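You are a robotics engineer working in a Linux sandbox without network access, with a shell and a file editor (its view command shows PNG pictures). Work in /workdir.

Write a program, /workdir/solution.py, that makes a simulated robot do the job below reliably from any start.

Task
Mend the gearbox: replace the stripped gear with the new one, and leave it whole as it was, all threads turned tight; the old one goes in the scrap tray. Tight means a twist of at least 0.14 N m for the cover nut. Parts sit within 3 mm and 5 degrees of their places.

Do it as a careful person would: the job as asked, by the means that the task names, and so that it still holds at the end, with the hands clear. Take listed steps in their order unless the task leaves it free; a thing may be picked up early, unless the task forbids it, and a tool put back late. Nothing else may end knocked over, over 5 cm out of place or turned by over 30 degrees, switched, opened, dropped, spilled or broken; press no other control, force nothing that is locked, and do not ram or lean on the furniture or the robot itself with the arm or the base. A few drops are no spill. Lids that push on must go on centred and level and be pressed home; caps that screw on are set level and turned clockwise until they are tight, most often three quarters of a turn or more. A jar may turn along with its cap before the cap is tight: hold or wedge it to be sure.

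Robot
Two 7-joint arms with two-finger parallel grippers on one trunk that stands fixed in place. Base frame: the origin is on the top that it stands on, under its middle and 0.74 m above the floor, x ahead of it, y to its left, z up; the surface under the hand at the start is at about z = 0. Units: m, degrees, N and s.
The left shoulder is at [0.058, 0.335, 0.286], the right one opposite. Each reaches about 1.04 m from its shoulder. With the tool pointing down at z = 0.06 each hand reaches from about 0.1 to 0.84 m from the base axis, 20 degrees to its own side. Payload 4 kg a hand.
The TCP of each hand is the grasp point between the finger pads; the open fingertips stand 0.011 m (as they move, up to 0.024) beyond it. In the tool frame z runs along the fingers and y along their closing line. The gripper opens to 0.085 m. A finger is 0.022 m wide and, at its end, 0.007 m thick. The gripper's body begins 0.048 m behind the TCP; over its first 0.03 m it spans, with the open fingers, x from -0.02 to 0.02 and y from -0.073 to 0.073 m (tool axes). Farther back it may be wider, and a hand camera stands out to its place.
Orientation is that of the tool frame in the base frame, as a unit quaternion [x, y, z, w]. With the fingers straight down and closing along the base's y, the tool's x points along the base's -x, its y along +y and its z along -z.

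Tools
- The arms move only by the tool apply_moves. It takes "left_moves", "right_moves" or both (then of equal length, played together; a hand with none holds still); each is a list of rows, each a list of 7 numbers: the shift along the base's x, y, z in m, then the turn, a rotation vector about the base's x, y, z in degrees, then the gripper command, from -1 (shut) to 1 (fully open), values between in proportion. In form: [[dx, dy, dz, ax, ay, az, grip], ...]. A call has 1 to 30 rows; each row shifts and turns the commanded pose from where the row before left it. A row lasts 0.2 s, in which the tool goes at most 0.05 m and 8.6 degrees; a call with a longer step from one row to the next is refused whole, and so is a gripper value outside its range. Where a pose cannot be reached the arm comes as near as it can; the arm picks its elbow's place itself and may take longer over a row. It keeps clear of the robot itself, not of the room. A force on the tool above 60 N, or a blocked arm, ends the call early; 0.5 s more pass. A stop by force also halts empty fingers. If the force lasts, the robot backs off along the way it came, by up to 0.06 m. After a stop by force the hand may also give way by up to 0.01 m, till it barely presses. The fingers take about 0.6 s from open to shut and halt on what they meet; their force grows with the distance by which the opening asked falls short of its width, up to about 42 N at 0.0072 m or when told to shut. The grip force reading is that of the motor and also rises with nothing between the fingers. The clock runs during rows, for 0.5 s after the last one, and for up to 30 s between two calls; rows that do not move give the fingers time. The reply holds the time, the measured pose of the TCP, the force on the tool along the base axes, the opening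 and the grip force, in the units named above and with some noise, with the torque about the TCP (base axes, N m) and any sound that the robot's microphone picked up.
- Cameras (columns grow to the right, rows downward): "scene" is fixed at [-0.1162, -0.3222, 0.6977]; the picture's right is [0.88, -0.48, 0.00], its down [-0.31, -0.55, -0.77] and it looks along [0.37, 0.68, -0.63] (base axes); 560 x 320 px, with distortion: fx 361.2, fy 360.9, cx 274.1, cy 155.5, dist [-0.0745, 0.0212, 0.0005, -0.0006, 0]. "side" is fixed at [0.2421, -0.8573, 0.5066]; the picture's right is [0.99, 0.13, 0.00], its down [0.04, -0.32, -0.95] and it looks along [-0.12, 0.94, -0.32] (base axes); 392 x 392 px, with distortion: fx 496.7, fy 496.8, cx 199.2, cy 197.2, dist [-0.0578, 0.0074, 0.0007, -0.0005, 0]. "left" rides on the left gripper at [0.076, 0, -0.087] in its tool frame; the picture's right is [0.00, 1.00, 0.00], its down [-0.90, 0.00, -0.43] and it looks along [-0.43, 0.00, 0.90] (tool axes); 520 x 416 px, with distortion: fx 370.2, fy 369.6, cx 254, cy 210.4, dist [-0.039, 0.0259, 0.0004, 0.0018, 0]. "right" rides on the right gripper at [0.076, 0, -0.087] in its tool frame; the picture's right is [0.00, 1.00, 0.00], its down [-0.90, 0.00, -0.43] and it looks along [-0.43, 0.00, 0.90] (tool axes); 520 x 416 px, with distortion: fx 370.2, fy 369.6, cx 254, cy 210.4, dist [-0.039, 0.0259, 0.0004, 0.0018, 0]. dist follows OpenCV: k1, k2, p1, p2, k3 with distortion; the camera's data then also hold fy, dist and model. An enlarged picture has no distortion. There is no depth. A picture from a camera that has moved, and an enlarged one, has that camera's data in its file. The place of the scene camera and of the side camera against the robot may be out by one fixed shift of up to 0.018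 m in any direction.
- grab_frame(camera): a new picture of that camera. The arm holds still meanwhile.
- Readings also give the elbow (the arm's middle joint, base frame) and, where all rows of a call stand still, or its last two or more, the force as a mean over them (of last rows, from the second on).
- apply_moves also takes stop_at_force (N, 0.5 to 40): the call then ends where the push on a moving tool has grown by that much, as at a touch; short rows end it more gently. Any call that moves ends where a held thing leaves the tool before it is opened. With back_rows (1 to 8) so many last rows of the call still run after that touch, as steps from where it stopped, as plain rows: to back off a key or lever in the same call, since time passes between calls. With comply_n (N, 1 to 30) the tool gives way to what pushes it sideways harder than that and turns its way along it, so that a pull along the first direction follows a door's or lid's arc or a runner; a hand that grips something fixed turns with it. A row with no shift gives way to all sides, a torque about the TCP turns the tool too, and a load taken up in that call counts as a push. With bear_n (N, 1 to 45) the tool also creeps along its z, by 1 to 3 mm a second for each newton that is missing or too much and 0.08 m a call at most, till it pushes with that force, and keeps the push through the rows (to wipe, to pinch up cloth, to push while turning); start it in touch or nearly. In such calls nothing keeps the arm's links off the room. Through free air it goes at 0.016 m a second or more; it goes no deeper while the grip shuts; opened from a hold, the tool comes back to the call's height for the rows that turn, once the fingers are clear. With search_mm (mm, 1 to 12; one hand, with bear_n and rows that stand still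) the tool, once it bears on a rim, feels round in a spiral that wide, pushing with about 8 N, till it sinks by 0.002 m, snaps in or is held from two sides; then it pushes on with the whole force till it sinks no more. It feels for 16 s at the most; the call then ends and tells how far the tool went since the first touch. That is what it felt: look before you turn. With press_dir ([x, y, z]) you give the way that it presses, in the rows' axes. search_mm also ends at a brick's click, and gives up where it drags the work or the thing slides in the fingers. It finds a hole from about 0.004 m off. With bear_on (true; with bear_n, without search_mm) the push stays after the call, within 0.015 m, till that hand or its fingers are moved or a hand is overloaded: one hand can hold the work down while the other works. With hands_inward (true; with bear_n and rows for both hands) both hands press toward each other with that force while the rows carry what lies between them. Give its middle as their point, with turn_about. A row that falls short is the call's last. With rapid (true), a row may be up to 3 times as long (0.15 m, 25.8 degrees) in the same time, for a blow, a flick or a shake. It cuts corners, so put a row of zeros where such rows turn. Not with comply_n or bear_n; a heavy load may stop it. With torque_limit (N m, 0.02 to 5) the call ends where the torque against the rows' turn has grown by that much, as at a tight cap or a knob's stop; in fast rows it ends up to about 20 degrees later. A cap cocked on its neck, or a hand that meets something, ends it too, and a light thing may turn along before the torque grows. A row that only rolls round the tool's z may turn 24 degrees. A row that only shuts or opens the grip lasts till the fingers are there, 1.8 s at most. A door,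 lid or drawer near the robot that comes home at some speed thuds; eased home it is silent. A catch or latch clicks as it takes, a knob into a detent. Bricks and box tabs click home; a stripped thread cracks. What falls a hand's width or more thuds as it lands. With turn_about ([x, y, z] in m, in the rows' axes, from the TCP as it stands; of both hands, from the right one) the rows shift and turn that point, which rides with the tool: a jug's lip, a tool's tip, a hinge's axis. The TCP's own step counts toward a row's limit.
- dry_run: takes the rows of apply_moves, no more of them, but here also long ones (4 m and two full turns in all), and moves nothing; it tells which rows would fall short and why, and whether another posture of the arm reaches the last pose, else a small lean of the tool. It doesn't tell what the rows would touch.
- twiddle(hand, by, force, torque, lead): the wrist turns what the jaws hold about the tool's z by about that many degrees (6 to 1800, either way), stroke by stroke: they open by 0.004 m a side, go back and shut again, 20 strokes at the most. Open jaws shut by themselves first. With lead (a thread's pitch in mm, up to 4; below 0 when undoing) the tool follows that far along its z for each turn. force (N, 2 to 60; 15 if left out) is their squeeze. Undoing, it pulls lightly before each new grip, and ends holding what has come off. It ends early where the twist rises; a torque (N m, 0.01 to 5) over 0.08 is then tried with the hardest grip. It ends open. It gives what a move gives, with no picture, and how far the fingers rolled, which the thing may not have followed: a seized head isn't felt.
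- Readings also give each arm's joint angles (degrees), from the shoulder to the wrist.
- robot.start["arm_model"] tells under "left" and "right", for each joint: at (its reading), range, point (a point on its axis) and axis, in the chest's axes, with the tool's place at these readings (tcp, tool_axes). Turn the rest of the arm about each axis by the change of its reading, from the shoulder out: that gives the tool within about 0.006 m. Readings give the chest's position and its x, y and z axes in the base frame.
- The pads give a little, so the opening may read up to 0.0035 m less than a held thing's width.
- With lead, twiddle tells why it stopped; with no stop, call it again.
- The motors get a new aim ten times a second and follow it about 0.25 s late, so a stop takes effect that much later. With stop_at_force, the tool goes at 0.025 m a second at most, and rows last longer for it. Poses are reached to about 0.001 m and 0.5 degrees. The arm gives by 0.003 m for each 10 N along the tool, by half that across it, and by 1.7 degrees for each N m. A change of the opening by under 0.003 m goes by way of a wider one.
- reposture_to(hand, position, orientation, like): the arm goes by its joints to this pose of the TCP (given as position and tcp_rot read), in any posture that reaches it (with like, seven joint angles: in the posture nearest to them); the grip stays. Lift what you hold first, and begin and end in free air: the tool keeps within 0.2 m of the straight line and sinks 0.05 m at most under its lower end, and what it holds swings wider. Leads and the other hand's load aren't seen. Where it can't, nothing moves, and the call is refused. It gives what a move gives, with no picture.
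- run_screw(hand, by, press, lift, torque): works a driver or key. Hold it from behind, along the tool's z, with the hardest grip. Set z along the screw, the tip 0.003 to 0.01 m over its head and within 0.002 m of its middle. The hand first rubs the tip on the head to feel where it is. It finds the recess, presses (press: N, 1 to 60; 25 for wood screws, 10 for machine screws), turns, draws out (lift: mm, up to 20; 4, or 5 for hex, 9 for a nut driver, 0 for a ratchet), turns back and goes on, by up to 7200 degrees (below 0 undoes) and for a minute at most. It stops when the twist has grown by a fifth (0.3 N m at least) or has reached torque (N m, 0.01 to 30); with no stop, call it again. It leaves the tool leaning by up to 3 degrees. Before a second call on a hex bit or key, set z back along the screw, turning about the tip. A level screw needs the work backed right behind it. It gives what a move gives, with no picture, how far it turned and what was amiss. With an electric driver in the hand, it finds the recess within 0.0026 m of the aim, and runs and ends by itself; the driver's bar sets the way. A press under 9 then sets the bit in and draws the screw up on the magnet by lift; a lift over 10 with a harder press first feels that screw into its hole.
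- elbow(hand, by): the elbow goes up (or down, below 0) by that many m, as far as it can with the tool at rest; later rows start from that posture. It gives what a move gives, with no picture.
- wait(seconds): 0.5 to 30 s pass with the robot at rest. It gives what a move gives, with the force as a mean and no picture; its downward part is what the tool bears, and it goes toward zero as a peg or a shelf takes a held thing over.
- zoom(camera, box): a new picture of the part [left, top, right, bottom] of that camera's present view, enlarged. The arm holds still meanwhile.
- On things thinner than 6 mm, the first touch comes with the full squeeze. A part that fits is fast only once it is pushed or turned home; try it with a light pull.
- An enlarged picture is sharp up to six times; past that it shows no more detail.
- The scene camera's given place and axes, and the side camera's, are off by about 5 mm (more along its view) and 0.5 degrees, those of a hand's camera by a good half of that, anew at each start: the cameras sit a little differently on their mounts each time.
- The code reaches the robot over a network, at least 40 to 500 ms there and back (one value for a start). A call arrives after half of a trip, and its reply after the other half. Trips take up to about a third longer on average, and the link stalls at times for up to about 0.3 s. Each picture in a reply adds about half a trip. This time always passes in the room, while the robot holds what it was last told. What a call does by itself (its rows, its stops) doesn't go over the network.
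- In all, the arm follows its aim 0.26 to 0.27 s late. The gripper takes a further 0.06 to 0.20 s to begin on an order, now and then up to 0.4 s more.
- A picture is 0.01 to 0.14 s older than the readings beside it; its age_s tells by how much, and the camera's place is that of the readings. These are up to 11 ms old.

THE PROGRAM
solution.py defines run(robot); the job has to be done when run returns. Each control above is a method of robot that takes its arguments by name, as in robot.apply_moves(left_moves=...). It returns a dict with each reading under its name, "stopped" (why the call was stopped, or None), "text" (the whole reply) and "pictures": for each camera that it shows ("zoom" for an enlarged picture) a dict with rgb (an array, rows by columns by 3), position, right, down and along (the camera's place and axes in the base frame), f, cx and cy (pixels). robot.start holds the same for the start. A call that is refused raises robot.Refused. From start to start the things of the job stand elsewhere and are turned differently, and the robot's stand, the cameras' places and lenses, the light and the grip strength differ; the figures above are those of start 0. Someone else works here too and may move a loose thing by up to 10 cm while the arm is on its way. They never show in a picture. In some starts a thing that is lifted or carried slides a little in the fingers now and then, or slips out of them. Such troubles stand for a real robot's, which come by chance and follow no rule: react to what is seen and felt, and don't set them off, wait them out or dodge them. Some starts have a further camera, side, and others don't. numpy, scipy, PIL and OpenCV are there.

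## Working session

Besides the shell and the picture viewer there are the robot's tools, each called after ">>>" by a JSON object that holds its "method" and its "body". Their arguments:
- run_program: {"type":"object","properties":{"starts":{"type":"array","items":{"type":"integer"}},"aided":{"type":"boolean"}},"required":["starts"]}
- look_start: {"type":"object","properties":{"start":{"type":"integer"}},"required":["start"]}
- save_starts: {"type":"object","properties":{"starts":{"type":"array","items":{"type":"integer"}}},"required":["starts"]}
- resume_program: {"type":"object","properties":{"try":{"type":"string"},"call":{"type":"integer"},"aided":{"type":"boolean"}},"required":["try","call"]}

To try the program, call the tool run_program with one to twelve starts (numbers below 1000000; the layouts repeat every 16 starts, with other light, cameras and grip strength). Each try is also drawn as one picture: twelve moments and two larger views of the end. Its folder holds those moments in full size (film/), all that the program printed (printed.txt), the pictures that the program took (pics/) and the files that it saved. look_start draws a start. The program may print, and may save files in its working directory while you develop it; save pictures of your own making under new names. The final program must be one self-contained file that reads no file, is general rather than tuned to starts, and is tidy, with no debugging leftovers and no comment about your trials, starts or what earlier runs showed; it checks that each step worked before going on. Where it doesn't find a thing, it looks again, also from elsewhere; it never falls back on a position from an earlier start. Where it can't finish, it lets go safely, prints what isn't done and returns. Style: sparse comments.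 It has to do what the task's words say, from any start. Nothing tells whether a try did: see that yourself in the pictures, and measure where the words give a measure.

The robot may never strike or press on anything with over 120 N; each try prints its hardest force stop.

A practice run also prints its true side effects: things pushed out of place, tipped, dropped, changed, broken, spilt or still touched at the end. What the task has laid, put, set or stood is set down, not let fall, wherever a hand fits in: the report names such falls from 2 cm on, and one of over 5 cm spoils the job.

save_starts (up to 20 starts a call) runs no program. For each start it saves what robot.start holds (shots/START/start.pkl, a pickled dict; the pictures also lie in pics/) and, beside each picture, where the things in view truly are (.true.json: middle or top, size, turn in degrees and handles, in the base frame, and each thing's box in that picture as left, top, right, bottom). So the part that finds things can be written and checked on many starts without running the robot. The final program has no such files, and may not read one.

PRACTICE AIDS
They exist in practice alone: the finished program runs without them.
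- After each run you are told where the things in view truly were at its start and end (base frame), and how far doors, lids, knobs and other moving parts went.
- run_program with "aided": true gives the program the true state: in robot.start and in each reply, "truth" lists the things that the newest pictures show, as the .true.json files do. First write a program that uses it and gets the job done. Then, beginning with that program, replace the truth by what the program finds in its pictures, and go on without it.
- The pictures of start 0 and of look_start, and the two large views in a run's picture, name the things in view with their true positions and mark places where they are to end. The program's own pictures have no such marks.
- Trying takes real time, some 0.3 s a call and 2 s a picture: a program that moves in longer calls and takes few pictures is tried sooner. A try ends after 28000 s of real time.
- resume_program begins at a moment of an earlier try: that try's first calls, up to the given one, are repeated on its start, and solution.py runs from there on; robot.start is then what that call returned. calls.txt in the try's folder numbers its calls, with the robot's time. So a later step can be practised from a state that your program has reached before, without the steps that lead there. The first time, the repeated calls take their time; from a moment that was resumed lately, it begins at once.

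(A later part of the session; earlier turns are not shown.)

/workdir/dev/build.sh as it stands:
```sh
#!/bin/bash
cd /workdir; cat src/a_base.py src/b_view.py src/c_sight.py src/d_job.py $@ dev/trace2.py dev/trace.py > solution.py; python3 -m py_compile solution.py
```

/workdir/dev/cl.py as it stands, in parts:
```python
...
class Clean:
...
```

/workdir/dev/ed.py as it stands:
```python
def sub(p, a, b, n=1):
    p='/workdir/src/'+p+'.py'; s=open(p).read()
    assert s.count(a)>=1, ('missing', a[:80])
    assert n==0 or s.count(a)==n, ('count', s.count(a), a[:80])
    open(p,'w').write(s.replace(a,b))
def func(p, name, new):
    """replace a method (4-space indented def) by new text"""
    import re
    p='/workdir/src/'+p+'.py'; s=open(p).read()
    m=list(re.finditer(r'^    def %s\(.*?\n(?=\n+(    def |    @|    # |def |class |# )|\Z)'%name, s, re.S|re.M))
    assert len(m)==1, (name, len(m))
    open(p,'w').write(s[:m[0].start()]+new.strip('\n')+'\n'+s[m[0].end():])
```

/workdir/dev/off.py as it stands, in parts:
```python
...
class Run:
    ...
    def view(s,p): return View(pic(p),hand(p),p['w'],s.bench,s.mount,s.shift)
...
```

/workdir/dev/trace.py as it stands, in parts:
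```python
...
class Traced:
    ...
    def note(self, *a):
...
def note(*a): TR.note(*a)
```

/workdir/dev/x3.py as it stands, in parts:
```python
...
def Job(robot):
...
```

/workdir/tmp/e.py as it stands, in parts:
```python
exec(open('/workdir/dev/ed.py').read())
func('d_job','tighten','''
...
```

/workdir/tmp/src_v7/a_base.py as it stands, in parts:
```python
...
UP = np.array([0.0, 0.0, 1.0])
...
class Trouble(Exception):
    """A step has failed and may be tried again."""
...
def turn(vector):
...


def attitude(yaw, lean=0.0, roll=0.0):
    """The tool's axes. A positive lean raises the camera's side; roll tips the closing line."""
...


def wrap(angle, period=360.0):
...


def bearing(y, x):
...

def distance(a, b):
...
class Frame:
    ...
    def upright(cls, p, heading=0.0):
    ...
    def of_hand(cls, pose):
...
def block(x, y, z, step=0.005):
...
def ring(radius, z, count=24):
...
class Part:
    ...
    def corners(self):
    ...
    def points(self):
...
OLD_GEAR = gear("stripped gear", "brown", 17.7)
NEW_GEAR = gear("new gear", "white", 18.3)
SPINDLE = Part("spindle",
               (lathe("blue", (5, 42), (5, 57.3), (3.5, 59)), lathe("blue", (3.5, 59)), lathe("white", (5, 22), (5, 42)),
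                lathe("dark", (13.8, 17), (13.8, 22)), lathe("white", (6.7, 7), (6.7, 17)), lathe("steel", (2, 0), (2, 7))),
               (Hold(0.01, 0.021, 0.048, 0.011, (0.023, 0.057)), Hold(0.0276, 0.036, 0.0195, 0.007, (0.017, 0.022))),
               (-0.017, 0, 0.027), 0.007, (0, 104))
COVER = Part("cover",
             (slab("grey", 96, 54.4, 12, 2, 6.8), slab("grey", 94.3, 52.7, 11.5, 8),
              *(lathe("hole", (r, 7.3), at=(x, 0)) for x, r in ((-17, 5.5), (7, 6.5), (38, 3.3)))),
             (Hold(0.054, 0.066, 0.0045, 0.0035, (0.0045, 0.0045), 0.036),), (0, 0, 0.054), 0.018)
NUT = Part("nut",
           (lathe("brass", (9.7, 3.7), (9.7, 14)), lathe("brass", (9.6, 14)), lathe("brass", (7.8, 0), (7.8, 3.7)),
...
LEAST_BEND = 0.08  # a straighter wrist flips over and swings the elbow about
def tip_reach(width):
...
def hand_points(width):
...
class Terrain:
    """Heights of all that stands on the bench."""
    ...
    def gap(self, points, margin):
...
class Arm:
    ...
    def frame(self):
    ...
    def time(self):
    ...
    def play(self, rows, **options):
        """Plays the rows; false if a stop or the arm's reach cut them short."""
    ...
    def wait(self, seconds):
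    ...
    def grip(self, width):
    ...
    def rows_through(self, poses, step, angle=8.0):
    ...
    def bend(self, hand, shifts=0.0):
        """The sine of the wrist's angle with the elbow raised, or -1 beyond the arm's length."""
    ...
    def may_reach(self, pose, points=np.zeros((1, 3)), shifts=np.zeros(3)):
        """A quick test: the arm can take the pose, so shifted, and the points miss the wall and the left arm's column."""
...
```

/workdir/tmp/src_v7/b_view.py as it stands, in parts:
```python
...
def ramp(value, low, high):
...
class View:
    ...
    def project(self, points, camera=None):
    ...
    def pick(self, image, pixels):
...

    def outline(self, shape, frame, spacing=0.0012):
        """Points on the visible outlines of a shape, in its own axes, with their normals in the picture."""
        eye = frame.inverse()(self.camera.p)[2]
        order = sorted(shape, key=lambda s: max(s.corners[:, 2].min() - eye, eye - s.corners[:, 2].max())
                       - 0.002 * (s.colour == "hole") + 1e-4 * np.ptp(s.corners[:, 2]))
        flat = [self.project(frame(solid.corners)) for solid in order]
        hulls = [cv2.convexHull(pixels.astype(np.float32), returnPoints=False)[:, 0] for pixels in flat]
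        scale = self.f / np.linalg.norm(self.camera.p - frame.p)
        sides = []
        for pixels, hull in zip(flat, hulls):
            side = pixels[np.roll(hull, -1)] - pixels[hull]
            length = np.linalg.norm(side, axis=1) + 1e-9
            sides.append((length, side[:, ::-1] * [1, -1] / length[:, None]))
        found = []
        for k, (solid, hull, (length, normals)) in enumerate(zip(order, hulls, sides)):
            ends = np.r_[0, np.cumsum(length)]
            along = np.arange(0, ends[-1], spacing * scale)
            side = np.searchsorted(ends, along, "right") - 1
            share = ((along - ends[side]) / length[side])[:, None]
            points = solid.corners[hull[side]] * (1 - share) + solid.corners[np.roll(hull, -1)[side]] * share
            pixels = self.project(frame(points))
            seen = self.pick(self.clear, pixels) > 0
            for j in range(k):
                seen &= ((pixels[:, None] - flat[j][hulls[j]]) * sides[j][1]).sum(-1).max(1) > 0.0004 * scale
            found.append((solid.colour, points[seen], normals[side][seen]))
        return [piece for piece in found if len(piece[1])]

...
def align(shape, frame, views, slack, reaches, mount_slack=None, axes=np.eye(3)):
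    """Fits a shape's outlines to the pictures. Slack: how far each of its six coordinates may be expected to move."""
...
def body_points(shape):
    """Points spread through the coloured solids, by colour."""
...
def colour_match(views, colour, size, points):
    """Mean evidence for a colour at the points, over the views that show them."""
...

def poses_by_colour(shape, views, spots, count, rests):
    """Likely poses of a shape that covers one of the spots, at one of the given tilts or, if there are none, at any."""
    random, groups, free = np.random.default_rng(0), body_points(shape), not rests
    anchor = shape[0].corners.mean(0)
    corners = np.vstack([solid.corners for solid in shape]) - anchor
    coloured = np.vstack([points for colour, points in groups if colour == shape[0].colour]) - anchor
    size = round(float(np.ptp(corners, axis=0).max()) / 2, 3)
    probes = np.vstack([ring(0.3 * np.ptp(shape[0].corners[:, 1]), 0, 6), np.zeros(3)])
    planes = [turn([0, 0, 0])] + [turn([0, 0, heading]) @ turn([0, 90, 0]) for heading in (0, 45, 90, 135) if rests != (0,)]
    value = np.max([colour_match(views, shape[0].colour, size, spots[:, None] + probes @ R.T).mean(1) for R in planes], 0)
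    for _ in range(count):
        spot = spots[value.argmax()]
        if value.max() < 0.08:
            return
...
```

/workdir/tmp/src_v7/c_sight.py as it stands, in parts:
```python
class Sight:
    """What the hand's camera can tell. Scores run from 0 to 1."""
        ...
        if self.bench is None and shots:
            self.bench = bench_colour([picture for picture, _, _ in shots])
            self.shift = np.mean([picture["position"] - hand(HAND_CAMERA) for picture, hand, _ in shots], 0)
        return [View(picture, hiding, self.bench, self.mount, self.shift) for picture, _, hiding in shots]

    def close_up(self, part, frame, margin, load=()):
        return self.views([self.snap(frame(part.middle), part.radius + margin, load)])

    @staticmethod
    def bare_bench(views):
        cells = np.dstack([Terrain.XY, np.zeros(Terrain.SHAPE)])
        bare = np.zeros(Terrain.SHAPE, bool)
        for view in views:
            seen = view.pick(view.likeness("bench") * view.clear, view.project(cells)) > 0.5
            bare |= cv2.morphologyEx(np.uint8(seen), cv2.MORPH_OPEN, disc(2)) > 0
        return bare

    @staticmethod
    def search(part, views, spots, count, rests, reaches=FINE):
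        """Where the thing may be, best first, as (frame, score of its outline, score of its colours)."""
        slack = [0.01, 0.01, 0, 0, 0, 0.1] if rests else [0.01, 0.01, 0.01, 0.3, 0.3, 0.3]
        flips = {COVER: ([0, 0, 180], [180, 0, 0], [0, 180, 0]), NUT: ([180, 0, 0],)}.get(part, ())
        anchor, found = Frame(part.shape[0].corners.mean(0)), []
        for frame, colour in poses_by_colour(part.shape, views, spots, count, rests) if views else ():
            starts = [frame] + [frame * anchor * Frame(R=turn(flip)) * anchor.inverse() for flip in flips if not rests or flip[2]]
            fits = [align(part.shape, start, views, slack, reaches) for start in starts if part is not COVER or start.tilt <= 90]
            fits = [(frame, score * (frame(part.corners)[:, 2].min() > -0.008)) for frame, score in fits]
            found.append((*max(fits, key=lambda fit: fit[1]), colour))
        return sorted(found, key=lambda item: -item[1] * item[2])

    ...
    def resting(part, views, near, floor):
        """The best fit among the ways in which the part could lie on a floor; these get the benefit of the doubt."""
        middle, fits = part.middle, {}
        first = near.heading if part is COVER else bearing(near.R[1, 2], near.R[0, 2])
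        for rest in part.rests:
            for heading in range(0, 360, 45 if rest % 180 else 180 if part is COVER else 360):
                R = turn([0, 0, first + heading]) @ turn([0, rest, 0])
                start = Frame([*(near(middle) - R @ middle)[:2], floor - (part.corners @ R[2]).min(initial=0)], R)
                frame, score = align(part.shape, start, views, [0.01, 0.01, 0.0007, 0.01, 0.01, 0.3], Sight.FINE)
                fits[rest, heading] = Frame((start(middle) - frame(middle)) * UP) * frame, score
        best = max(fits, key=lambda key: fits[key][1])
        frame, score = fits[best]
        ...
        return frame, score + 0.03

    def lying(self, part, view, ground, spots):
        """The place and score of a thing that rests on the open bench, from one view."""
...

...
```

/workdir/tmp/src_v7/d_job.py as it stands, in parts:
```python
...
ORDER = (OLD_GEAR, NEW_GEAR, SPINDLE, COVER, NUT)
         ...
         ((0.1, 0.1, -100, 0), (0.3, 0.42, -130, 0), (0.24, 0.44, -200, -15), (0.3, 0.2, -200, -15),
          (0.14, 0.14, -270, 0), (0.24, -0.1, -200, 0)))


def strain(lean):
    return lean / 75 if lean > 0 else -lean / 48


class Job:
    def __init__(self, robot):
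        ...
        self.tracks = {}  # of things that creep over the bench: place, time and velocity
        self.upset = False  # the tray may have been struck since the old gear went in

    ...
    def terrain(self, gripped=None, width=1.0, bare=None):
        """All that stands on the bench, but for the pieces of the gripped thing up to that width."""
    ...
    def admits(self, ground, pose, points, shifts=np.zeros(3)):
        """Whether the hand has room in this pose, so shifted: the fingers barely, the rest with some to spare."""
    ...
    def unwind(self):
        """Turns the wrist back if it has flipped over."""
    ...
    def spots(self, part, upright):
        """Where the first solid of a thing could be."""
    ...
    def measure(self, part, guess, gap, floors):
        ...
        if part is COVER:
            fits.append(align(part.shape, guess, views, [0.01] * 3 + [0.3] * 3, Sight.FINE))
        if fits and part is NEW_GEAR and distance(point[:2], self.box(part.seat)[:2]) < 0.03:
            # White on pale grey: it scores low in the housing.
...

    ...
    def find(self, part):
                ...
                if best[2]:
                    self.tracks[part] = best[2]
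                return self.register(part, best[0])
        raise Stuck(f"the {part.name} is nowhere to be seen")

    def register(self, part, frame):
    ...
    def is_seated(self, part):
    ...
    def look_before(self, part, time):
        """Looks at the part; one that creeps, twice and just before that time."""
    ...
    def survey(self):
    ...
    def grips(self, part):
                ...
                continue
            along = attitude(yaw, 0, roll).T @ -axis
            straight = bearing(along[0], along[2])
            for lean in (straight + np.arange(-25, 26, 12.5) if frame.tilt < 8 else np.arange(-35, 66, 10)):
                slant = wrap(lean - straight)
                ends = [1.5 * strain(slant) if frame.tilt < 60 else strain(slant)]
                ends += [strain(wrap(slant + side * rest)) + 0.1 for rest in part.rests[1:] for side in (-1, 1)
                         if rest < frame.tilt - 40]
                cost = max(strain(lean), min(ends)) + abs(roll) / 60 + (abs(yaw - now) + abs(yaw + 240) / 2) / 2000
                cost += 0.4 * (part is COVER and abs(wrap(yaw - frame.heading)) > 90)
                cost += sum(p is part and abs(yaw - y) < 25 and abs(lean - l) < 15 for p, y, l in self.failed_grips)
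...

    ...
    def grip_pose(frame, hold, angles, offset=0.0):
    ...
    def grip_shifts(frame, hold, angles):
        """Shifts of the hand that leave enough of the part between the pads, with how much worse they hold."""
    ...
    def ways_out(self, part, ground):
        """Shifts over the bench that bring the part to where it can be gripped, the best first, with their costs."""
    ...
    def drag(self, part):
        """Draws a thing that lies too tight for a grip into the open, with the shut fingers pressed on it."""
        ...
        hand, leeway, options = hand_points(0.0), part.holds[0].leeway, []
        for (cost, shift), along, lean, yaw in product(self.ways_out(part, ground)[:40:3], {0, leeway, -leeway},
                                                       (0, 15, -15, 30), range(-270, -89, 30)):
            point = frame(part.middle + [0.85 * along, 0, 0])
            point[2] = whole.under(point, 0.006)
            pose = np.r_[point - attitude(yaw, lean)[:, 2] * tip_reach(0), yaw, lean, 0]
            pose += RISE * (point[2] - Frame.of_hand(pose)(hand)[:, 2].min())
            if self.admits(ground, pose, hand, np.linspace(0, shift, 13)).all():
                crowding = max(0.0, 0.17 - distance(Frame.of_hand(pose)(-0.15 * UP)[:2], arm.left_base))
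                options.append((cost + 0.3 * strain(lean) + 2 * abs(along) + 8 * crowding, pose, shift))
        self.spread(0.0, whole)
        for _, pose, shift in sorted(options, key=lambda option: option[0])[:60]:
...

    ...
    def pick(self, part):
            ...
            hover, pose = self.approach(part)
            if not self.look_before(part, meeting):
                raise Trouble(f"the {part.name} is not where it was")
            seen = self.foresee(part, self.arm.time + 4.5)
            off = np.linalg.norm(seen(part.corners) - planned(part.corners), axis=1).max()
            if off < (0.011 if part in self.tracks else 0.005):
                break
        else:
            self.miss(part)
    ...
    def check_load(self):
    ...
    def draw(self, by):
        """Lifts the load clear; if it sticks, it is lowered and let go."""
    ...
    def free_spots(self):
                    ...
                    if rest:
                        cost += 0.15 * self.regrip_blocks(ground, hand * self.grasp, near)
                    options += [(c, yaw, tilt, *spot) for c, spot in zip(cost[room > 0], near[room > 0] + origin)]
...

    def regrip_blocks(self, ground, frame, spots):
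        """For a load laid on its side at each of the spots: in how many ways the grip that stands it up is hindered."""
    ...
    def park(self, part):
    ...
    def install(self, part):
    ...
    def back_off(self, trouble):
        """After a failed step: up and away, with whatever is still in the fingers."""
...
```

```bash
cd /workdir && for f in cl u1 u6 u7 u5; do echo "--- $f"; cat dev/$f.py; done; echo; cat dev/x2.py; echo ---; cat dev/y1.py; echo ---; cat dev/res.py; echo; cat dev/x8.py
```

```text
--- cl
# offline state of a clean try, from its pictures
exec(open('/workdir/dev/off2.py').read())
import json, os
PARTS={p.name:p for p in ORDER+(TRAY,)}
class Clean:
    def __init__(s,run):
        s.run=run; n=int(run.split('start')[1])%16
        s.files={int(os.path.basename(f).split('_')[0]):f for f in glob.glob(f'/workdir/runs/{run}/pics/*.png') if '/000_' not in f}
        s.ns=sorted(s.files)
        class R: start=pickle.load(open('/workdir/shots/%d/start.pkl'%n,'rb'))
        s.job=job=Job(R); s.sight=job.sight
        first=[k for k in s.ns[:6] if 'right' in s.files[k]]; box=[k for k in s.ns[len(first):len(first)+5] if k<60]
        views=s.views(first); job.bare=s.sight.bare_bench(views)
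        frame=s.sight.search(GEARBOX,views,job.spots(GEARBOX,True),6,(0,),Sight.COARSE)[0][0]
        job.box,score=align(GEARBOX.shape,frame,s.views(box),[0.01,0.01,0,0,0,0.1],(0.008,0.005,0.003,0.002,0.0012),[0.003,0.003,0.004,0.006,0.006,0.006])
        job.places={p:None for p in (OLD_GEAR,SPINDLE,COVER,NUT)}; job.chart(views)
        print('box',job.box.p,job.box.heading,score)
        job.arm.reply=dict(R.start); s.put([0.19,0.12,0.14,-240,0,0]); job.arm.reply['right_grip_width']=0.03
        job.arm.reaches=lambda poses: all(job.arm.may_reach(p) for p in poses[1:])
        job.go=lambda goal,then=(),ground=None: job.route(ground or job.terrain(),np.array(goal,float),then) is not None
        job.arm.grip=lambda w: job.arm.reply.__setitem__('right_grip_width',w)
    def put(s,pose):
        r=s.job.arm.reply; r['right_tcp_rot']=Rotation.from_matrix(attitude(*pose[3:])).as_quat(); r['right_joint angles']=[0]*6+[pose[3]+100]; r['right_position']=list(pose[:3])
    def shot(s,k,w=0.085):
        p=json.load(open(s.files[k][:-3]+'json')); p['rgb']=cv2.imread(s.files[k])[...,::-1].copy(); p['time']=k*1.0; p['position']=np.array(p['position'])
        hand=Frame.of_camera(p)*Frame(HAND_CAMERA,s.sight.eye.R).inverse()
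        return p,hand,[hand(x) for x in finger_pieces(w)]
    def views(s,ks,w=0.085): return s.sight.views([s.shot(k,w) for k in ks])
    def pose(s,k):
        f=s.shot(k)[1]; R=f.R
        return np.r_[f.p,(f.heading+290)%360-290,bearing(R[2,0],-R[2,2]),bearing(-R[2,1],math.hypot(R[0,1],R[1,1]))]
def show(part,f): return '%s t%.0f h%.0f'%(np.round(1000*f(part.middle),1),f.tilt,f.heading)
np.set_printoptions(suppress=True,linewidth=200,precision=3)
--- u1
exec(open('/workdir/dev/cl.py').read())
c=Clean('058_start127'); job=c.job; s=c.sight
last=job.places.pop(COVER); job.places[NUT]=Frame([0.201,0.1,0])
views=[]
for k in (155,158,161):
    views+=c.views([k]); job.bare|=s.bare_bench(views[-1:])
    f,sc=s.lying(COVER,views[-1],job.open_bench(COVER),job.spots(COVER,True)); print(k,sc,f and show(COVER,f))
for f,a,b in s.search(COVER,views,job.spots(COVER,False),6,(),Sight.COARSE): print('%.2f %.2f'%(a,b),show(COVER,f))
v=c.views([195,198,202])
point=np.array([0.16,0.19,0.058])
spots=block(*zip(point[:2]-0.05,point[:2]+0.05),(0.023,0.093),0.004)
for f,a,b in s.search(COVER,v,spots,3,()): print('close %.2f %.2f'%(a,b),show(COVER,f))
f,a=align(COVER.shape,last,v,[0.01]*3+[0.3]*3,Sight.FINE); print('seat',a,show(COVER,f))
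f,a=align(COVER.shape,last,c.views([141],0.066),[0.01]*3+[0.3]*3,Sight.FINE); print('seat',a,show(COVER,f))
--- u6
exec(open('/workdir/dev/cl.py').read())
note=lambda *a: None
cases=[o for o in pickle.load(open('tmp/covers.pkl','rb')) if o['truth']['centre'][2]>0.006]
for o in cases:
    s=Sight.__new__(Sight); s.bench,s.mount,s.shift=o['cal']; o['A']=s.views(o['ar']); o['I']=s.views(o['ins'])
for run,a,i in (('058_start127',(155,158,161),(195,198,202)),('058_start135',(165,168,171),(182,185,191))):
    c=Clean(run); cases.append(dict(run=run,A=c.views(a),I=c.views(i),truth=dict(centre=[*c.job.box.p[:2],0.058],tilt=0)))
mode=sys.argv[1]
code=open('/workdir/src/b_view.py').read(); code=code[code.index('def poses_by_colour'):]
line="            score += 30 *"
if mode=='halo':
    code=code.replace(line,"            score -= W * np.maximum(0, colour_match(views, shape[0].colour, size, HALO @ R + at[:, None])).mean(1)\n"+line)
    HALO=np.vstack([block((-0.04,0.04),(y,y),(0,0),0.02) for y in (-0.034,0.034)]+[block((x,x),(-0.02,0.02),(0,0),0.02) for x in (-0.055,0.055)]); W=float(sys.argv[2])
if mode=='area':
    code=code.replace(line,"            score *= np.mean([np.abs(R[:, 2] @ (v.camera.p - spot)) / distance(v.camera.p, spot) for v in views], 0) ** W\n"+line); W=float(sys.argv[2])
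exec(code); good=[0,0]
for o in cases:
    t=np.array(o['truth']['centre']); txt=''
    for j,(views,spots,n,re) in enumerate(((o['A'],block((0.02,0.28),(0.03,0.33),(0.005,0.085),0.005),6,Sight.COARSE),(o['I'],block(*zip(t[:2]-0.05,t[:2]+0.05),(max(0.004,t[2]-0.035),t[2]+0.035),0.004),3,Sight.FINE))):
        f=Sight.search(COVER,views,spots,n,(),re)
        e=[distance(x[0]([0,0,0.004]),t)*1000 for x in f[:3]]
        good[j]+=bool(e) and e[0]<(12,3)[j]
        txt+=' | %d '%len(views)+' '.join('%.2f/%.2f e%.0f t%.0f;'%(x[1],x[2],d,x[0].tilt) for x,d in zip(f[:2-j],e))
    print(o['run'],t,o['truth']['tilt'],txt)
print(mode,good,len(cases))
--- u7
exec(open('/workdir/dev/t11.py').read().rsplit("\nif __name__",1)[0])
note=lambda *a: None
face=block((-0.04,0.04),(-0.02,0.02),(0.008,0.008),0.004); face=face[np.abs(face[:,1])>0.007]
def plain(frame,views):
    out=[]
    for v in views:
        px=v.project(frame(face)); ok=v.pick(v.clear,px)>0
        l=v.pick(v.log[...,1],px)[ok]; g=v.pick(v.likeness('grey'),px)[ok]
        d=np.ptp(v.pick(v.log[...,1],v.project(frame(face[:,None]+ring(0.003,0,4)))),axis=1)[ok]
        out.append(((np.abs(l-np.median(l))<0.15).mean(),g.mean(),(d<0.08).mean(),(d<0.12).mean(),((d<0.12)*g).mean(),((d<0.18)*g).mean()))
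    return np.mean(out,0)
res={True:[],False:[]}
for run in sorted(glob.glob('/workdir/runs/0[4-5]*')):
    if not os.path.exists(run+'/pics.pkl') or '# calibrated' not in open(run+'/log.txt').read(): continue
    pics=load(run); s=sight_for(pics,run); n={True:0,False:0}
    if len(pics)<12 or 'cover' not in pics[8]['truth']: continue
    c=[p for p in pics if p['tag']=='box'][-1]['truth']['cover']['centre']; seat=Frame.upright([c[0],c[1],0.054],90)
    for p in pics[::-1]:
        if not p['tag'].startswith(('around','inspect','look cover','box')): continue
        on=distance(p['truth']['cover']['centre'],c)<0.003
        if n[on]>=2 or (not on and p['truth']['cover']['centre'][2]>0.02): continue
        v=s.views([shot(p)])
        if v[0].pick(v[0].clear,v[0].project(seat(COVER.corners))).mean()<0.9: continue
        f,sc=align(COVER.shape,seat,v,[0.01]*3+[0.3]*3,Sight.FINE); n[on]+=1
        res[on].append((sc,*plain(f,v)))
for k,v in res.items(): print(k,len(v)); print(np.round(np.percentile(v,[0,2,10,50,90,98,100],axis=0).T,2))
--- u5
# collect cover cases: (run, around views, inspect views, truth)
exec(open('/workdir/dev/t11.py').read().rsplit("\nif __name__",1)[0])
out=[]
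for run in sorted(glob.glob('/workdir/runs/0[3-5]*')):
    if not os.path.exists(run+'/log.txt') or 'inspect cover' not in open(run+'/log.txt').read() or '# calibrated' not in open(run+'/log.txt').read(): continue
    try: job,_=job_for(run)
    except Exception as e: print(run,e); continue
    pics=load(run); s=job.sight; seen=set()
    for i,p in enumerate(pics):
        if p['tag']=='around cover' and pics[i-1]['tag']!='around cover':
            t=p['truth']['cover']; key=tuple(np.round(np.array(t['centre'])*200))
            if key in seen: continue
            seen.add(key); ar=[];ins=[]
            for q in pics[i:]:
                if q['tag']=='around cover': ar.append(q)
                elif q['tag']=='inspect cover': ins.append(q)
                elif q['tag']!='tour': break
            out.append(dict(run=run[-12:],ar=[shot(q) for q in ar[:3]],ins=[shot(q) for q in ins[-3:]],truth=t,cal=(s.bench,s.mount.copy(),s.shift)))
            print(run[-12:],len(ar),len(ins),t['centre'],t['yaw'],t['tilt'])
pickle.dump([dict(o,ar=[(a,(h.p,h.R),c) for a,h,c in o['ar']],ins=[(a,(h.p,h.R),c) for a,h,c in o['ins']]) for o in out],open('tmp/covers.pkl','wb'))


_bring = Job.bring
DROPS = dict(p=0.2, most=1, parts=None)
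def bring(self, ways, above):
    if not hasattr(self, 'rng'):
        self.rng = np.random.default_rng(int(1e4 * sum(TR.start['right_position']) + 1e4 * TR.start['left_position'][1])); self.drops = 0
    part = self.load
    if self.drops >= DROPS['most'] or self.rng.random() > DROPS['p'] or (DROPS['parts'] and part.name not in DROPS['parts']):
        return _bring(self, ways, above)
    self.drops += 1
    share = self.rng.uniform(0.0, 1.15)
    follow = self.arm.travel
    def cut(poses, step=0.03, **k):
        rows = self.arm.rows_through(poses, step)
        self.arm.travel = follow
        self.arm.play(rows[:max(1, int(share * len(rows)))])
        self.arm.grip(self.hold.width + 0.006); self.arm.wait(0.5); self.arm.grip(0.0)
        note('DROP', part.name, 'share %.2f' % share, self.arm.pose); print('drop', part.name)
        return False
    self.arm.travel = cut
    try: return _bring(self, ways, above)
    finally: self.arm.travel = follow
Job.bring = bring
---

def work(self):
    arm = self.arm
    self.pick(SPINDLE)
    for tilt in (55, 58):
        object.__setattr__(SPINDLE, 'rests', (tilt,))
        way = self.bring(self.free_spots(), 0.05); print(way, self.slant)
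        print(self.lower(way, 0), TR.truth['spindle']['tilt'])
        arm.grip(0.014); arm.wait(1); print(TR.truth['spindle']['tilt']); arm.grip(0.021); arm.wait(3); self.sight.snap(); print(TR.truth['spindle'])
        if TR.truth['spindle']['tilt'] > 80: break
        arm.shift(0.03 * UP); arm.wait(10); self.sight.snap(); print(TR.truth['spindle']); break
    self.load = None
Job.work = work
---
# res.py run "{name: (x,y,z,heading) | 'seat'}" "[done]" "[parked]" "[missing]" -> dev/x3.py with restore(robot)
exec(open('/workdir/dev/cl.py').read())
import base64,zlib
run=sys.argv[1]; c=Clean(run); job=c.job; s=c.sight
for k,v in eval(sys.argv[2]).items():
    job.register(PARTS[k], job.box*Frame(PARTS[k].seat) if v=='seat' else Frame.upright(v[:3],v[3]))
st0=pickle.load(open('/workdir/shots/%d/start.pkl'%(int(run.split('start')[1])%16),'rb'))
st=dict(bare=np.packbits(job.bare).tobytes(),box=(job.box.p.tolist(),job.box.R.tolist()),places={k.name:(v.p.tolist(),v.R.tolist()) for k,v in job.places.items()},
  done=eval(sys.argv[3]),parked=eval(sys.argv[4]),missing=eval(sys.argv[5]),mount=s.mount.tolist(),shift=s.shift.tolist(),bench=s.bench.tolist(),model=st0['arm_model'])
open('/workdir/dev/x3.py','w').write('''
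import base64, zlib, pickle
ST = pickle.loads(zlib.decompress(base64.b64decode(%r)))
_Job = Job
def Job(robot):
    st = ST; P = {p.name: p for p in ORDER + (TRAY,)}
    robot.start = dict(robot._r.wait(seconds=0.5), arm_model=st['model'], pictures=robot._r.grab_frame(camera='right')['pictures']); robot.last = robot.start
    job = _Job(robot); job.arm.set_opening(job.arm.width)
    shift = robot.start['pictures']['right']['position'] - job.arm.frame(HAND_CAMERA); back = Frame(-shift * [1, 1, 0])
    job.bare = np.unpackbits(np.frombuffer(st['bare'], np.uint8)).reshape(Terrain.SHAPE) > 0
    job.box = back * Frame(*st['box']); job.places = {P[k]: back * Frame(*v) for k, v in st['places'].items()}
    job.done = {P[k] for k in st['done']}; job.parked = {P[k] for k in st['parked']}; job.missing = [P[k] for k in st['missing']]
    job.sight.mount[:] = st['mount']; job.sight.shift = shift * [1, 1, 0]; job.sight.bench = np.array(st['bench'])
    job.hold = SPINDLE.holds[0]
    return job
'''%base64.b64encode(zlib.compress(pickle.dumps(st,2))).decode())


def work(self):
    self.survey(); arm = self.arm
    rng = np.random.default_rng(int(1e4 * TR.start['right_position'][0] + 1e5 * TR.start['left_position'][0]) + 13)
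    for k in range(5):
        t0 = arm.time; troubles = []; dropped = False; state = ''
        for _ in range(9):
            try:
                self.check_load()
                if self.missing: self.find(self.missing[0]); continue
                if NUT not in self.parked: self.park(NUT); continue
                self.take(COVER)
                if abs(self.slant) > 27: self.park(COVER); continue
                if dropped: break
                off = np.array([rng.uniform(-0.022, 0.022), rng.uniform(-0.04, 0.04), 0.09 + rng.uniform(0.002, 0.012)])
                way = self.ways_to(self.box.p + off)[0]
                pose = self.hold_pose(way[0], way[1] + rng.choice([0, 0, rng.uniform(-5, 25)]))
                if not self.go(pose): print('no go'); continue
                arm.grip(0.062); arm.wait(1); arm.grip(0.07); dropped = True
                c = TR.truth['cover']; state = '%s y%d t%d' % (np.round(1000 * (np.array(c['centre']) - self.box.p)).astype(int), c['yaw'], c['tilt'])
                note('DROP', state); self.lose_load('is dropped')
            except Trouble as trouble:
                note('TROUBLE', trouble); troubles.append(str(trouble)[4:]); self.back_off(trouble)
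            except Stuck as trouble:
                troubles.append('STUCK'); dropped = False; break
        if not dropped or self.load is not COVER:
            print(state, 'FAILED', troubles[1:]); return
        print(state, 'ok %.0f s' % (arm.time - t0), troubles[1:])
Job.work = work
```

```bash
cd /workdir && cat > tmp/ed1.py <<'EOF'
exec(open('/workdir/dev/ed.py').read())
sub('a_base', '''NUT = Part("nut",''', '''COVER_FACE = np.vstack([block((-0.04, 0.04), (0.012 * side, 0.02 * side), (0.008, 0.008), 0.004) for side in (-1, 1)])
COVER_SURROUND = np.vstack([block((-0.04, 0.04), (y, y), (0.004, 0.004), 0.02) for y in (-0.034, 0.034)]
                           + [block((x, x), (-0.02, 0.02), (0.004, 0.004), 0.02) for x in (-0.055, 0.055)])
NUT = Part("nut",''')
sub('b_view', '''    def outline(self, shape''', '''    def plain(self, points):
        """For each of the points that is in view, whether the picture is even about it."""
        pixels = self.project(points[:, None] + ring(0.003, 0, 4))
        return (np.ptp(self.pick(self.log[..., 1], pixels), axis=1) < 0.12)[self.pick(self.clear, pixels).all(1)]

    def outline(self, shape''')
sub('b_view', '''def poses_by_colour(shape, views, spots, count, rests):
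    """Likely poses of a shape that covers one of the spots, at one of the given tilts or, if there are none, at any."""
    random, groups, free = np.random.default_rng(0), body_points(shape), not rests
    anchor = shape[0].corners.mean(0)
''', '''def poses_by_colour(part, views, spots, count, rests):
    """Likely poses of a thing that covers one of the spots, at one of the given tilts or, if there are none, at any."""
    random, shape, free = np.random.default_rng(0), part.shape, not rests
    groups, anchor = body_points(shape), shape[0].corners.mean(0)
''')
sub('b_view', '''    corners = np.vstack([solid.corners for solid in shape]) - anchor
''', '''    corners = part.corners - anchor
''')
sub('b_view', '''            score += 30 *''', '''            if free and part is COVER:
                score -= np.maximum(0, colour_match(views, "grey", size, (COVER_SURROUND - anchor) @ R + at[:, None])).mean(1)
            score += 30 *''')
sub('c_sight', 'poses_by_colour(part.shape,', 'poses_by_colour(part,', 2)
sub('c_sight', '''    def lying(self''', '''    @staticmethod
    def cover_likeness(frame, views):
        """The open housing has the cover's outline, but not its plain face."""
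        plain = [even for view in views for even in view.plain(frame(COVER_FACE))]
        return ramp(sum(plain) / max(len(plain), 1), 0.35, 0.6) if frame.p[2] > 0.04 else 1.0

    def lying(self''')
sub('d_job', '''            fits.append(align(part.shape, guess, views, [0.01] * 3 + [0.3] * 3, Sight.FINE))
''', '''            starts = [guess] + [self.box * Frame(part.seat)] * (distance(point[:2], self.box.p[:2]) < 0.06)
            fits += [align(part.shape, start, views, [0.01] * 3 + [0.3] * 3, Sight.FINE) for start in starts]
            fits = [(frame, score * self.sight.cover_likeness(frame, views)) for frame, score in fits]
''')
EOF
python3 tmp/ed1.py && sed -n 1,40p dev/off2.py && cat dev/u2.py dev/u3.py dev/u4.py
```

```text
import pickle, sys, glob, time
import numpy as np, cv2
src=''.join(open('/workdir/src/%s.py'%n).read() for n in ('a_base','b_view','c_sight','d_job'))+open('/workdir/dev/trace2.py').read()
class _T: truth={}; tag=''
TR=_T(); NAMES = {'cover nut': 'nut', 'gear cover': 'cover', 'clutch spindle': 'spindle', 'scrap tray': 'tray'}
def note(*a): print('#',*[np.round(x,4).tolist() if isinstance(x,(np.ndarray,float)) else x for x in a])
exec(compile(src,'src','exec'))
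def load(run):
    out=[]
    with open(run+'/pics.pkl','rb') as f:
        while True:
            try: p=pickle.load(f)
            except EOFError: break
            p['rgb']=cv2.imdecode(p.pop('png'),1); p.setdefault('time',0); out.append(p)
    return out
def shot(p):
    hand=Frame(p['tcp'],Rotation.from_quat(p['quat']).as_matrix())
    return p,hand,[hand(x) for x in finger_pieces(p['w'])]
def sight_for(pics,run=None):
    s=Sight.__new__(Sight); s.mount=np.zeros(6); s.shift=np.zeros(3); s.bench=None
    first=[]
    for p in pics:
        if p['tag']!='tour': break
        first.append(p)
    s.views([shot(p) for p in first])
    if run:
        for l in open(run+'/log.txt'):
            if l.startswith('# calibrated'): s.mount[:]=eval(l[l.rindex('['):])
    return s
exec(open('/workdir/dev/cl.py').read())
c=Clean('058_start135'); job=c.job; s=c.sight
for k in c.ns:
    if 340<k<1430 and 'zoom' in c.files[k]:
        p=c.pose(k)
        if p[2]<0.115 and (abs(p[4])>3 or p[2]<0.09): print(k,np.round(p[:3]*1000).astype(int),np.round(p[3:]).astype(int))
exec(open('/workdir/dev/cl.py').read())
c=Clean('058_start135'); job=c.job; s=c.sight
job.register(COVER,Frame.upright([0.058,0.199,0],150)); job.register(NUT,Frame([0.22,0.091,0])); job.register(OLD_GEAR,Frame([0.166,0,0.004]))
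job.places[NEW_GEAR]=job.box*Frame(NEW_GEAR.seat)
job.load=SPINDLE; job.hold=SPINDLE.holds[0]; job.arm.reply['right_grip_width']=0.01
g=job.terrain(); fingers=np.vstack([hand_points(job.hold.opening),hand_points(job.hold.width)])
for slant in (-69,-59,-49,-39,39,59,69,79,89,99):
    job.grasp=Frame.of_hand(job.grip_pose(Frame(),job.hold,(0,slant,0))).inverse()
    for name,pt in (('box',job.box(SPINDLE.seat)),('cover',job.places[COVER]((0.038,0,0.001)))):
        ok=[(int(round(w[1])),round(float(job.arm.bend(Frame.of_hand(job.hold_pose(*w)))),1)) for w in job.ways_to(pt) if job.admits(g,job.hold_pose(*w)+0.001*RISE,fingers)]
        print(slant,name,sorted(ok))
exec(open('/workdir/dev/cl.py').read())
c=Clean('059_start124'); job=c.job; s=c.sight
job.register(COVER,Frame.upright([0.228,0.229,0],88)); job.register(NUT,Frame([0.091,0.121,0])); job.register(OLD_GEAR,Frame([0.189,0.03,0.004]))
job.places[NEW_GEAR]=job.box*Frame(NEW_GEAR.seat)
g=job.terrain(COVER); t=time.time()
for cost,shift in job.ways_out(COVER,g)[:40:3]: print(round(cost,2),shift)
print(time.time()-t)
h=job.terrain().height; im=cv2.applyColorMap(np.uint8(np.clip(np.sqrt(h/0.27),0,1)*255),cv2.COLORMAP_JET)[::-1,::-1]; cv2.imwrite('tmp/a.png',cv2.resize(im,None,fx=2,fy=2,interpolation=0))
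```

```bash
cd /workdir && cat > tmp/ed2.py <<'EOF'
exec(open('/workdir/dev/ed.py').read())
sub('c_sight', "if frame.p[2] > 0.04 else 1.0", "if frame.p[2] > 0.04 and frame.tilt < 20 else 1.0")
sub('d_job', '''        self.upset = False  #''', '''        self.unmoved = None  # was missed, and then found where it had been
        self.upset = False  #''')
sub('d_job', '''                    self.tracks[part] = best[2]
''', '''                    self.tracks[part] = best[2]
                elif last and distance(last(part.middle), best[0](part.middle)) < 0.003:
                    self.unmoved = part
''')
sub('d_job', '''            if not self.look_before(part, meeting):
                raise Trouble(f"the {part.name} is not where it was")
''', '''            if not self.look_before(part, meeting):
                if part is not self.unmoved:
                    raise Trouble(f"the {part.name} is not where it was")
                # It is merely hidden from here.
                self.missing.remove(part)
            self.unmoved = None
''')
sub('d_job', '''def strain(lean):
    return lean / 75 if lean > 0 else -lean / 48
''', '''LEANS = range(-35, 66, 10)
USELESS = 1.2


def strain(lean):
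    return lean / 75 if lean > 0 else -lean / 48


def straight_lean(frame, yaw, roll):
    along = attitude(yaw, 0, roll).T @ -frame.R[:, 2]
    return bearing(along[0], along[2])


def awkwardness(part, frame, yaw, lean, roll):
    """How far the hand must lean to grip the part so, and then to stand it up, or at least halfway."""
    slant = wrap(lean - straight_lean(frame, yaw, roll))
    if frame.tilt < 60:
        return max(strain(lean), 1.5 * strain(slant))
    ends = [(wrap(slant + side * rest), 0.1 * (rest > 0)) for rest in part.rests for side in (-1, 1) if rest < frame.tilt - 40]
    costs = [max(strain(lean), strain(end) + detour) for end, detour in ends if (-50 if part is SPINDLE else -43) < end < 67]
    return min(costs, default=USELESS + 0.3 * strain(lean))
''')
sub('d_job', "(0.24, -0.1, -200, 0)))\n\n\nLEANS", "(0.24, -0.1, -200, 0)))\nLEANS")
sub('d_job', '''            along = attitude(yaw, 0, roll).T @ -axis
            straight = bearing(along[0], along[2])
            for lean in (straight + np.arange(-25, 26, 12.5) if frame.tilt < 8 else np.arange(-35, 66, 10)):
                slant = wrap(lean - straight)
                ends = [1.5 * strain(slant) if frame.tilt < 60 else strain(slant)]
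                ends += [strain(wrap(slant + side * rest)) + 0.1 for rest in part.rests[1:] for side in (-1, 1)
                         if rest < frame.tilt - 40]
                cost = max(strain(lean), min(ends)) + abs(roll) / 60 + (abs(yaw - now) + abs(yaw + 240) / 2) / 2000
''', '''            for lean in straight_lean(frame, yaw, roll) + np.arange(-25, 26, 12.5) if frame.tilt < 8 else LEANS:
                cost = awkwardness(part, frame, yaw, lean, roll) + abs(roll) / 60 + (abs(yaw - now) + abs(yaw + 240) / 2) / 2000
''')
sub('d_job', '''        for rest in part.rests:
            options, tried = [], []''', '''        for rest in sorted(part.rests, reverse=part is SPINDLE):
            options, tried = [], []''')
sub('d_job', "cost += 0.15 * self.regrip_blocks(ground, hand * self.grasp, near)", "cost += 0.6 / (1 + 2 * self.regrips(ground, hand * self.grasp, yaw, near))")
func('d_job', 'regrip_blocks', '''
    def regrips(self, ground, frame, yaw, spots):
        """For the load laid down like this at each of the spots: how many of the grips that help it up have room."""
        part, count = self.load, np.zeros(len(spots))
        opened = hand_points(part.holds[0].opening)
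        for angles in product((yaw, yaw + 180), LEANS, [0]):
            pose = self.grip_pose(frame, part.holds[0], angles)
            hand = Frame.of_hand(pose)
            lift = max(0.0, 0.001 - hand(opened)[:, 2].min())
            if awkwardness(part, frame, *angles) < USELESS and lift < 0.01:
                count += ((ground.gap(spots[:, None] + hand(opened) + lift * UP, 0.01) > 0)
                          & (self.arm.bend(hand, spots) > 2 * LEAST_BEND) & self.arm.may_reach(pose, opened[::4], spots))
        return count
''')
sub('d_job', "if abs(self.slant) > 27:", "if abs(self.slant) > (52 if part is SPINDLE else 27):")
EOF
python3 tmp/ed2.py && cat > dev/u8.py <<'EOF'
exec(open('/workdir/dev/cl.py').read())
c=Clean('058_start135'); job=c.job; s=c.sight
flat=Terrain(np.ones(Terrain.SHAPE,bool))
for part in (NEW_GEAR,SPINDLE,NUT):
    for rest in part.rests[1:]:
        R=turn([0,rest,0]); f=Frame([0.1,0.1,-(part.corners@R[2]).min()],R); hold=part.holds[0]; opened=hand_points(hold.opening); out=[]
        both=np.vstack([opened,hand_points(hold.width)]); fingers=both[:,2]>-0.03
        for angles in product((0,-180),LEANS,[0]):
            a=awkwardness(part,f,*angles)
            if a<USELESS:
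                pose=job.grip_pose(f,hold,angles); sh,fl=job.grip_shifts(f,hold,angles)
                w=Frame.of_hand(pose)(both)+sh[:,None]
                ok=(w[:,fingers,2].min(1)>0.0003)&(w[:,~fingers,2].min(1)>0.004)
                out.append('%d/%d a%.2f lift%.0f ok%d'%(*angles[:2],a,1000*(0.001-Frame.of_hand(pose)(opened)[:,2].min()),ok.sum()))
        print(part.name,rest,out)
EOF
python3 dev/u8.py 2>&1 | grep -v '^#'
```

```text
box [ 0.158  0.19  -0.   ] 89.85945959740295 0.6454115509986877
new gear 37 ['0/5 a1.00 lift-22 ok23', '0/15 a0.69 lift-20 ok24', '0/25 a0.38 lift-19 ok25', '0/35 a0.47 lift-18 ok25', '0/45 a0.60 lift-18 ok25', '0/55 a0.73 lift-18 ok24', '0/65 a0.87 lift-18 ok24', '-180/-35 a0.73 lift-18 ok25', '-180/-25 a0.52 lift-19 ok25', '-180/-15 a0.44 lift-20 ok24', '-180/-5 a0.64 lift-22 ok23', '-180/5 a0.84 lift-22 ok23', '-180/15 a1.04 lift-20 ok19']
new gear 112 ['0/35 a0.93 lift6 ok4', '0/45 a0.72 lift6 ok3', '0/55 a0.73 lift6 ok4', '0/65 a0.87 lift6 ok4', '-180/-35 a0.73 lift6 ok4', '-180/-25 a0.77 lift5 ok6', '-180/-15 a0.90 lift4 ok9']
spindle 104 ['0/55 a1.02 lift9 ok1', '0/65 a0.87 lift8 ok2']
nut 90 ['0/55 a0.73 lift3 ok4', '0/65 a0.87 lift4 ok5', '-180/-35 a0.73 lift2 ok5', '-180/-25 a0.87 lift1 ok8']
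nut 180 ['0/-35 a0.83 lift6 ok2', '0/-25 a0.97 lift5 ok3', '0/55 a0.83 lift7 ok1', '0/65 a0.87 lift7 ok1', '-180/-35 a0.83 lift6 ok2', '-180/-25 a0.97 lift5 ok3', '-180/55 a0.83 lift7 ok1', '-180/65 a0.87 lift7 ok1']
```

```bash
cd /workdir && cat > tmp/ed3.py <<'EOF'
exec(open('/workdir/dev/ed.py').read())
sub('d_job', '''        for (cost, shift), along, lean, yaw in product(self.ways_out(part, ground)[:40:3], {0, leeway, -leeway},
                                                       (0, 15, -15, 30), range(-270, -89, 30)):
''', '''        for (cost, shift), along, *angles in product(self.ways_out(part, ground)[:40:3], {0, leeway, -leeway},
                                                     range(-270, -89, 30), (0, 15, -15, 30), (0, 20, -20)):
''')
sub('d_job', '''            pose = np.r_[point - attitude(yaw, lean)[:, 2] * tip_reach(0), yaw, lean, 0]
''', '''            pose = np.r_[point - attitude(*angles)[:, 2] * tip_reach(0), angles]
''')
sub('d_job', '''            if self.admits(ground, pose, hand, np.linspace(0, shift, 13)).all():
                crowding = max(0.0, 0.17 - distance(Frame.of_hand(pose)(-0.15 * UP)[:2], arm.left_base))
                options.append((cost + 0.3 * strain(lean) + 2 * abs(along) + 8 * crowding, pose, shift))
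''', '''            share = (np.cumprod(self.admits(ground, pose, hand, np.linspace(0, shift, 13))).sum() - 1) / 12
            if share == 1 or share * np.linalg.norm(shift) > 0.03:
                cost += 8 * max(0.0, 0.17 - distance(Frame.of_hand(pose)(-0.15 * UP)[:2], arm.left_base))
                cost += 0.3 * strain(pose[4]) + abs(pose[5]) / 100 + 2 * abs(along) + 1.5 * (1 - share)
                options.append((cost, pose, share * shift))
''')
EOF
python3 tmp/ed3.py && cat > dev/u4.py <<'EOF'
exec(open('/workdir/dev/cl.py').read())
c=Clean('059_start124'); job=c.job; s=c.sight
job.register(COVER,Frame.upright([0.228,0.229,0],88)); job.register(NUT,Frame([0.091,0.121,0])); job.register(OLD_GEAR,Frame([0.189,0.03,0.004]))
job.places[NEW_GEAR]=job.box*Frame(NEW_GEAR.seat)
g=job.terrain(COVER); t=time.time()
for cost,shift in job.ways_out(COVER,g)[:40:3]: print(round(cost,2),shift)
print(time.time()-t)
go=job.go
def g2(goal,then=(),ground=None):
    ok=go(goal,then,ground); print(ok,np.round(goal,3),np.round(then[1]-then[0],3)[:2] if len(then)>1 else ''); return False
job.go=g2; job.spread=lambda w,g: job.arm.grip(w)
t=time.time(); job.drag(COVER); print(time.time()-t)
h=job.terrain().height; im=cv2.applyColorMap(np.uint8(np.clip(np.sqrt(h/0.27),0,1)*255),cv2.COLORMAP_JET)[::-1,::-1]; cv2.imwrite('tmp/a.png',cv2.resize(im,None,fx=2,fy=2,interpolation=0))
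EOF
python3 dev/u4.py 2>&1 | grep -v '^#' | awk 'NR<28 || NR>74'
```

```text
box [ 0.161  0.191 -0.   ] 89.67713731362993 0.6505143046379089
1.4 [0.007 0.161 0.   ]
1.84 [0.007 0.168 0.   ]
1.97 [0.    0.154 0.   ]
2.31 [-0.021  0.014  0.   ]
2.46 [-0.007  0.182  0.   ]
2.51 [-0.021  0.021  0.   ]
2.54 [-0.007  0.154  0.   ]
2.63 [0.    0.014 0.   ]
2.68 [0.007 0.014 0.   ]
2.73 [0.    0.021 0.   ]
2.76 [0.014 0.196 0.   ]
2.79 [0.007 0.021 0.   ]
2.83 [-0.028  0.014  0.   ]
2.85 [0.007 0.028 0.   ]
1.5345022678375244
True [   0.221    0.198    0.058 -180.      15.       0.   ] [0.003 0.067]
True [   0.225    0.234    0.058 -240.      15.       0.   ] [0.003 0.067]
True [   0.226    0.254    0.058 -120.      15.       0.   ] [-0.021  0.014]
True [   0.226    0.265    0.058 -240.      15.       0.   ] [-0.021  0.014]
True [   0.226    0.254    0.058 -120.      15.       0.   ] [-0.021  0.021]
True [   0.226    0.254    0.058 -120.      15.       0.   ] [0.002 0.04 ]
True [   0.222    0.229    0.058 -180.      15.       0.   ] [0.002 0.04 ]
True [   0.224    0.256    0.058 -150.      15.       0.   ] [-0.021  0.021]
True [   0.221    0.198    0.058 -180.      15.       0.   ] [0.    0.014]
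True [   0.226    0.254    0.058 -120.      15.       0.   ] [0.    0.014]
True [   0.222    0.229    0.058 -180.      15.       0.   ] [0.    0.014]
True [   0.225    0.234    0.058 -240.      15.       0.   ] [0.005 0.065]
True [   0.226    0.265    0.058 -240.      15.       0.   ] [-0.002  0.038]
5.506477355957031
```

View /workdir/tmp/a.png

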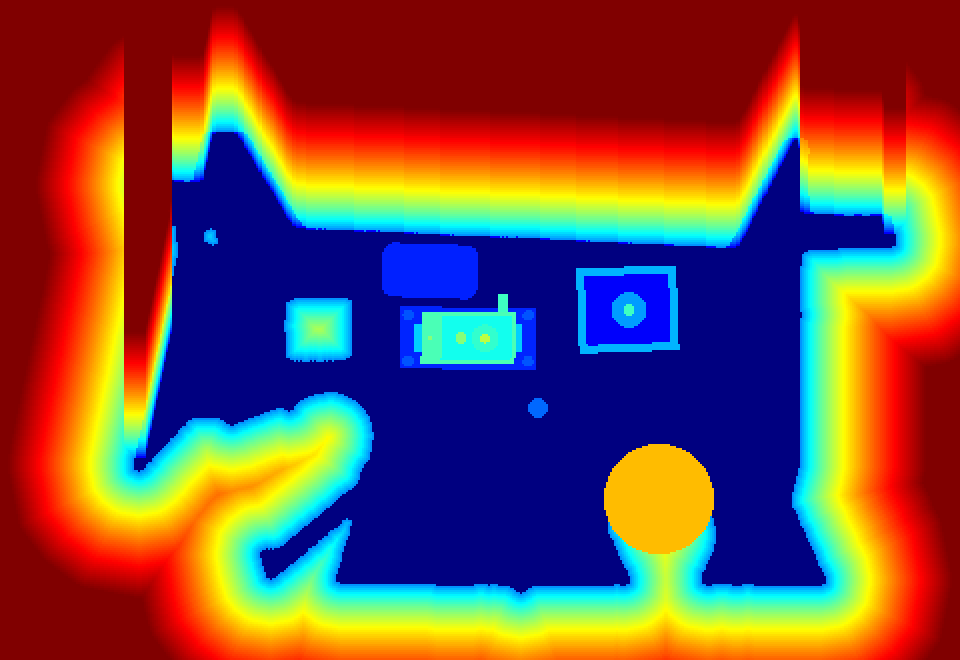

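```bash
cd /workdir && cat > dev/x11.py <<'EOF'


_bring = Job.bring
def bring(self, ways, above):
    part = self.load
    if self.victim is not part:
        return _bring(self, ways, above)
    share = self.rng.uniform(0.0, 1.1)
    follow = self.arm.travel
    def cut(poses, step=0.03, **k):
        rows = self.arm.rows_through(poses, step)
        self.arm.travel = follow; self.victim = None
        n = max(1, min(len(rows), int(share * len(rows))))
        rows = rows[:n] + [[*r[:6], (self.hold.width + 0.008) / 0.0425 - 1] for r in (rows[n:] + [[0] * 7] * 4)[:4]]
        if len(rows) > 28: self.arm.play(rows[:-12]); rows = rows[-12:]
        self.arm.play(rows); self.arm.wait(0.5); self.arm.command = 0; self.arm.grip(0.0)
        self.state = 'from %s' % np.round(1000 * self.arm.pose[:3]).astype(int)
        note('DROP', part.name, 'share %.2f' % share, self.arm.pose)
        return False
    self.arm.travel = cut
    try: return _bring(self, ways, above)
    finally: self.arm.travel = follow
Job.bring = bring
def tighten(self):
    self.hold = NUT.holds[0]; self.load = NUT; self.draw(0.02); raise StopIteration
Job.tighten = tighten
def work(self):
    self.victim = None
    self.survey(); arm = self.arm
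    self.rng = np.random.default_rng(int(1e4 * TR.start['right_position'][0] + 1e5 * TR.start['left_position'][0]) + SEED)
    for part in PLAN:
        t0 = arm.time; troubles = []; self.state = ''; self.victim = part; ok = False; picks = 0
        for _ in range(24):
            try:
                self.done |= set(ORDER[:ORDER.index(part)]) if part is not OLD_GEAR else set()
                self.check_load(); self.unwind()
                if self.missing:
                    first = self.missing[0] is part and '>' not in self.state and self.state
                    self.find(self.missing[0])
                    if first: self.state += ' > %s t%d' % (np.round(1000 * self.places[part](part.middle)).astype(int), self.places[part].tilt)
                    continue
                above = [p for p in ORDER[max(2, ORDER.index(part) + 1):] if p not in self.parked]
                if above: self.park(above[-1]); continue
                picks += 1
                if self.victim is part and (self.load is part or self.is_seated(part)): self.park(part); continue
                if part in self.done: ok = True; break
                self.install(part)
            except StopIteration:
                ok = True; break
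            except Trouble as trouble:
                note('TROUBLE', trouble); troubles.append(str(trouble).replace('the ', '').replace(part.name, '').strip()); self.back_off(trouble)
            except Stuck as trouble:
                troubles.append('STUCK'); break
        note('RESULT', part.name, ok)
        print(part.name, self.state, 'ok' if ok else 'FAILED', '%.0f s' % (arm.time - t0), picks, troubles[1:])
        if not ok: return
Job.work = work
EOF
cat > tmp/plan.py <<'EOF'
PLAN = [NUT, NUT, SPINDLE, SPINDLE, SPINDLE]; SEED = 1
EOF
dev/build.sh dev/x11.py tmp/plan.py
```

```text
(no output)
```

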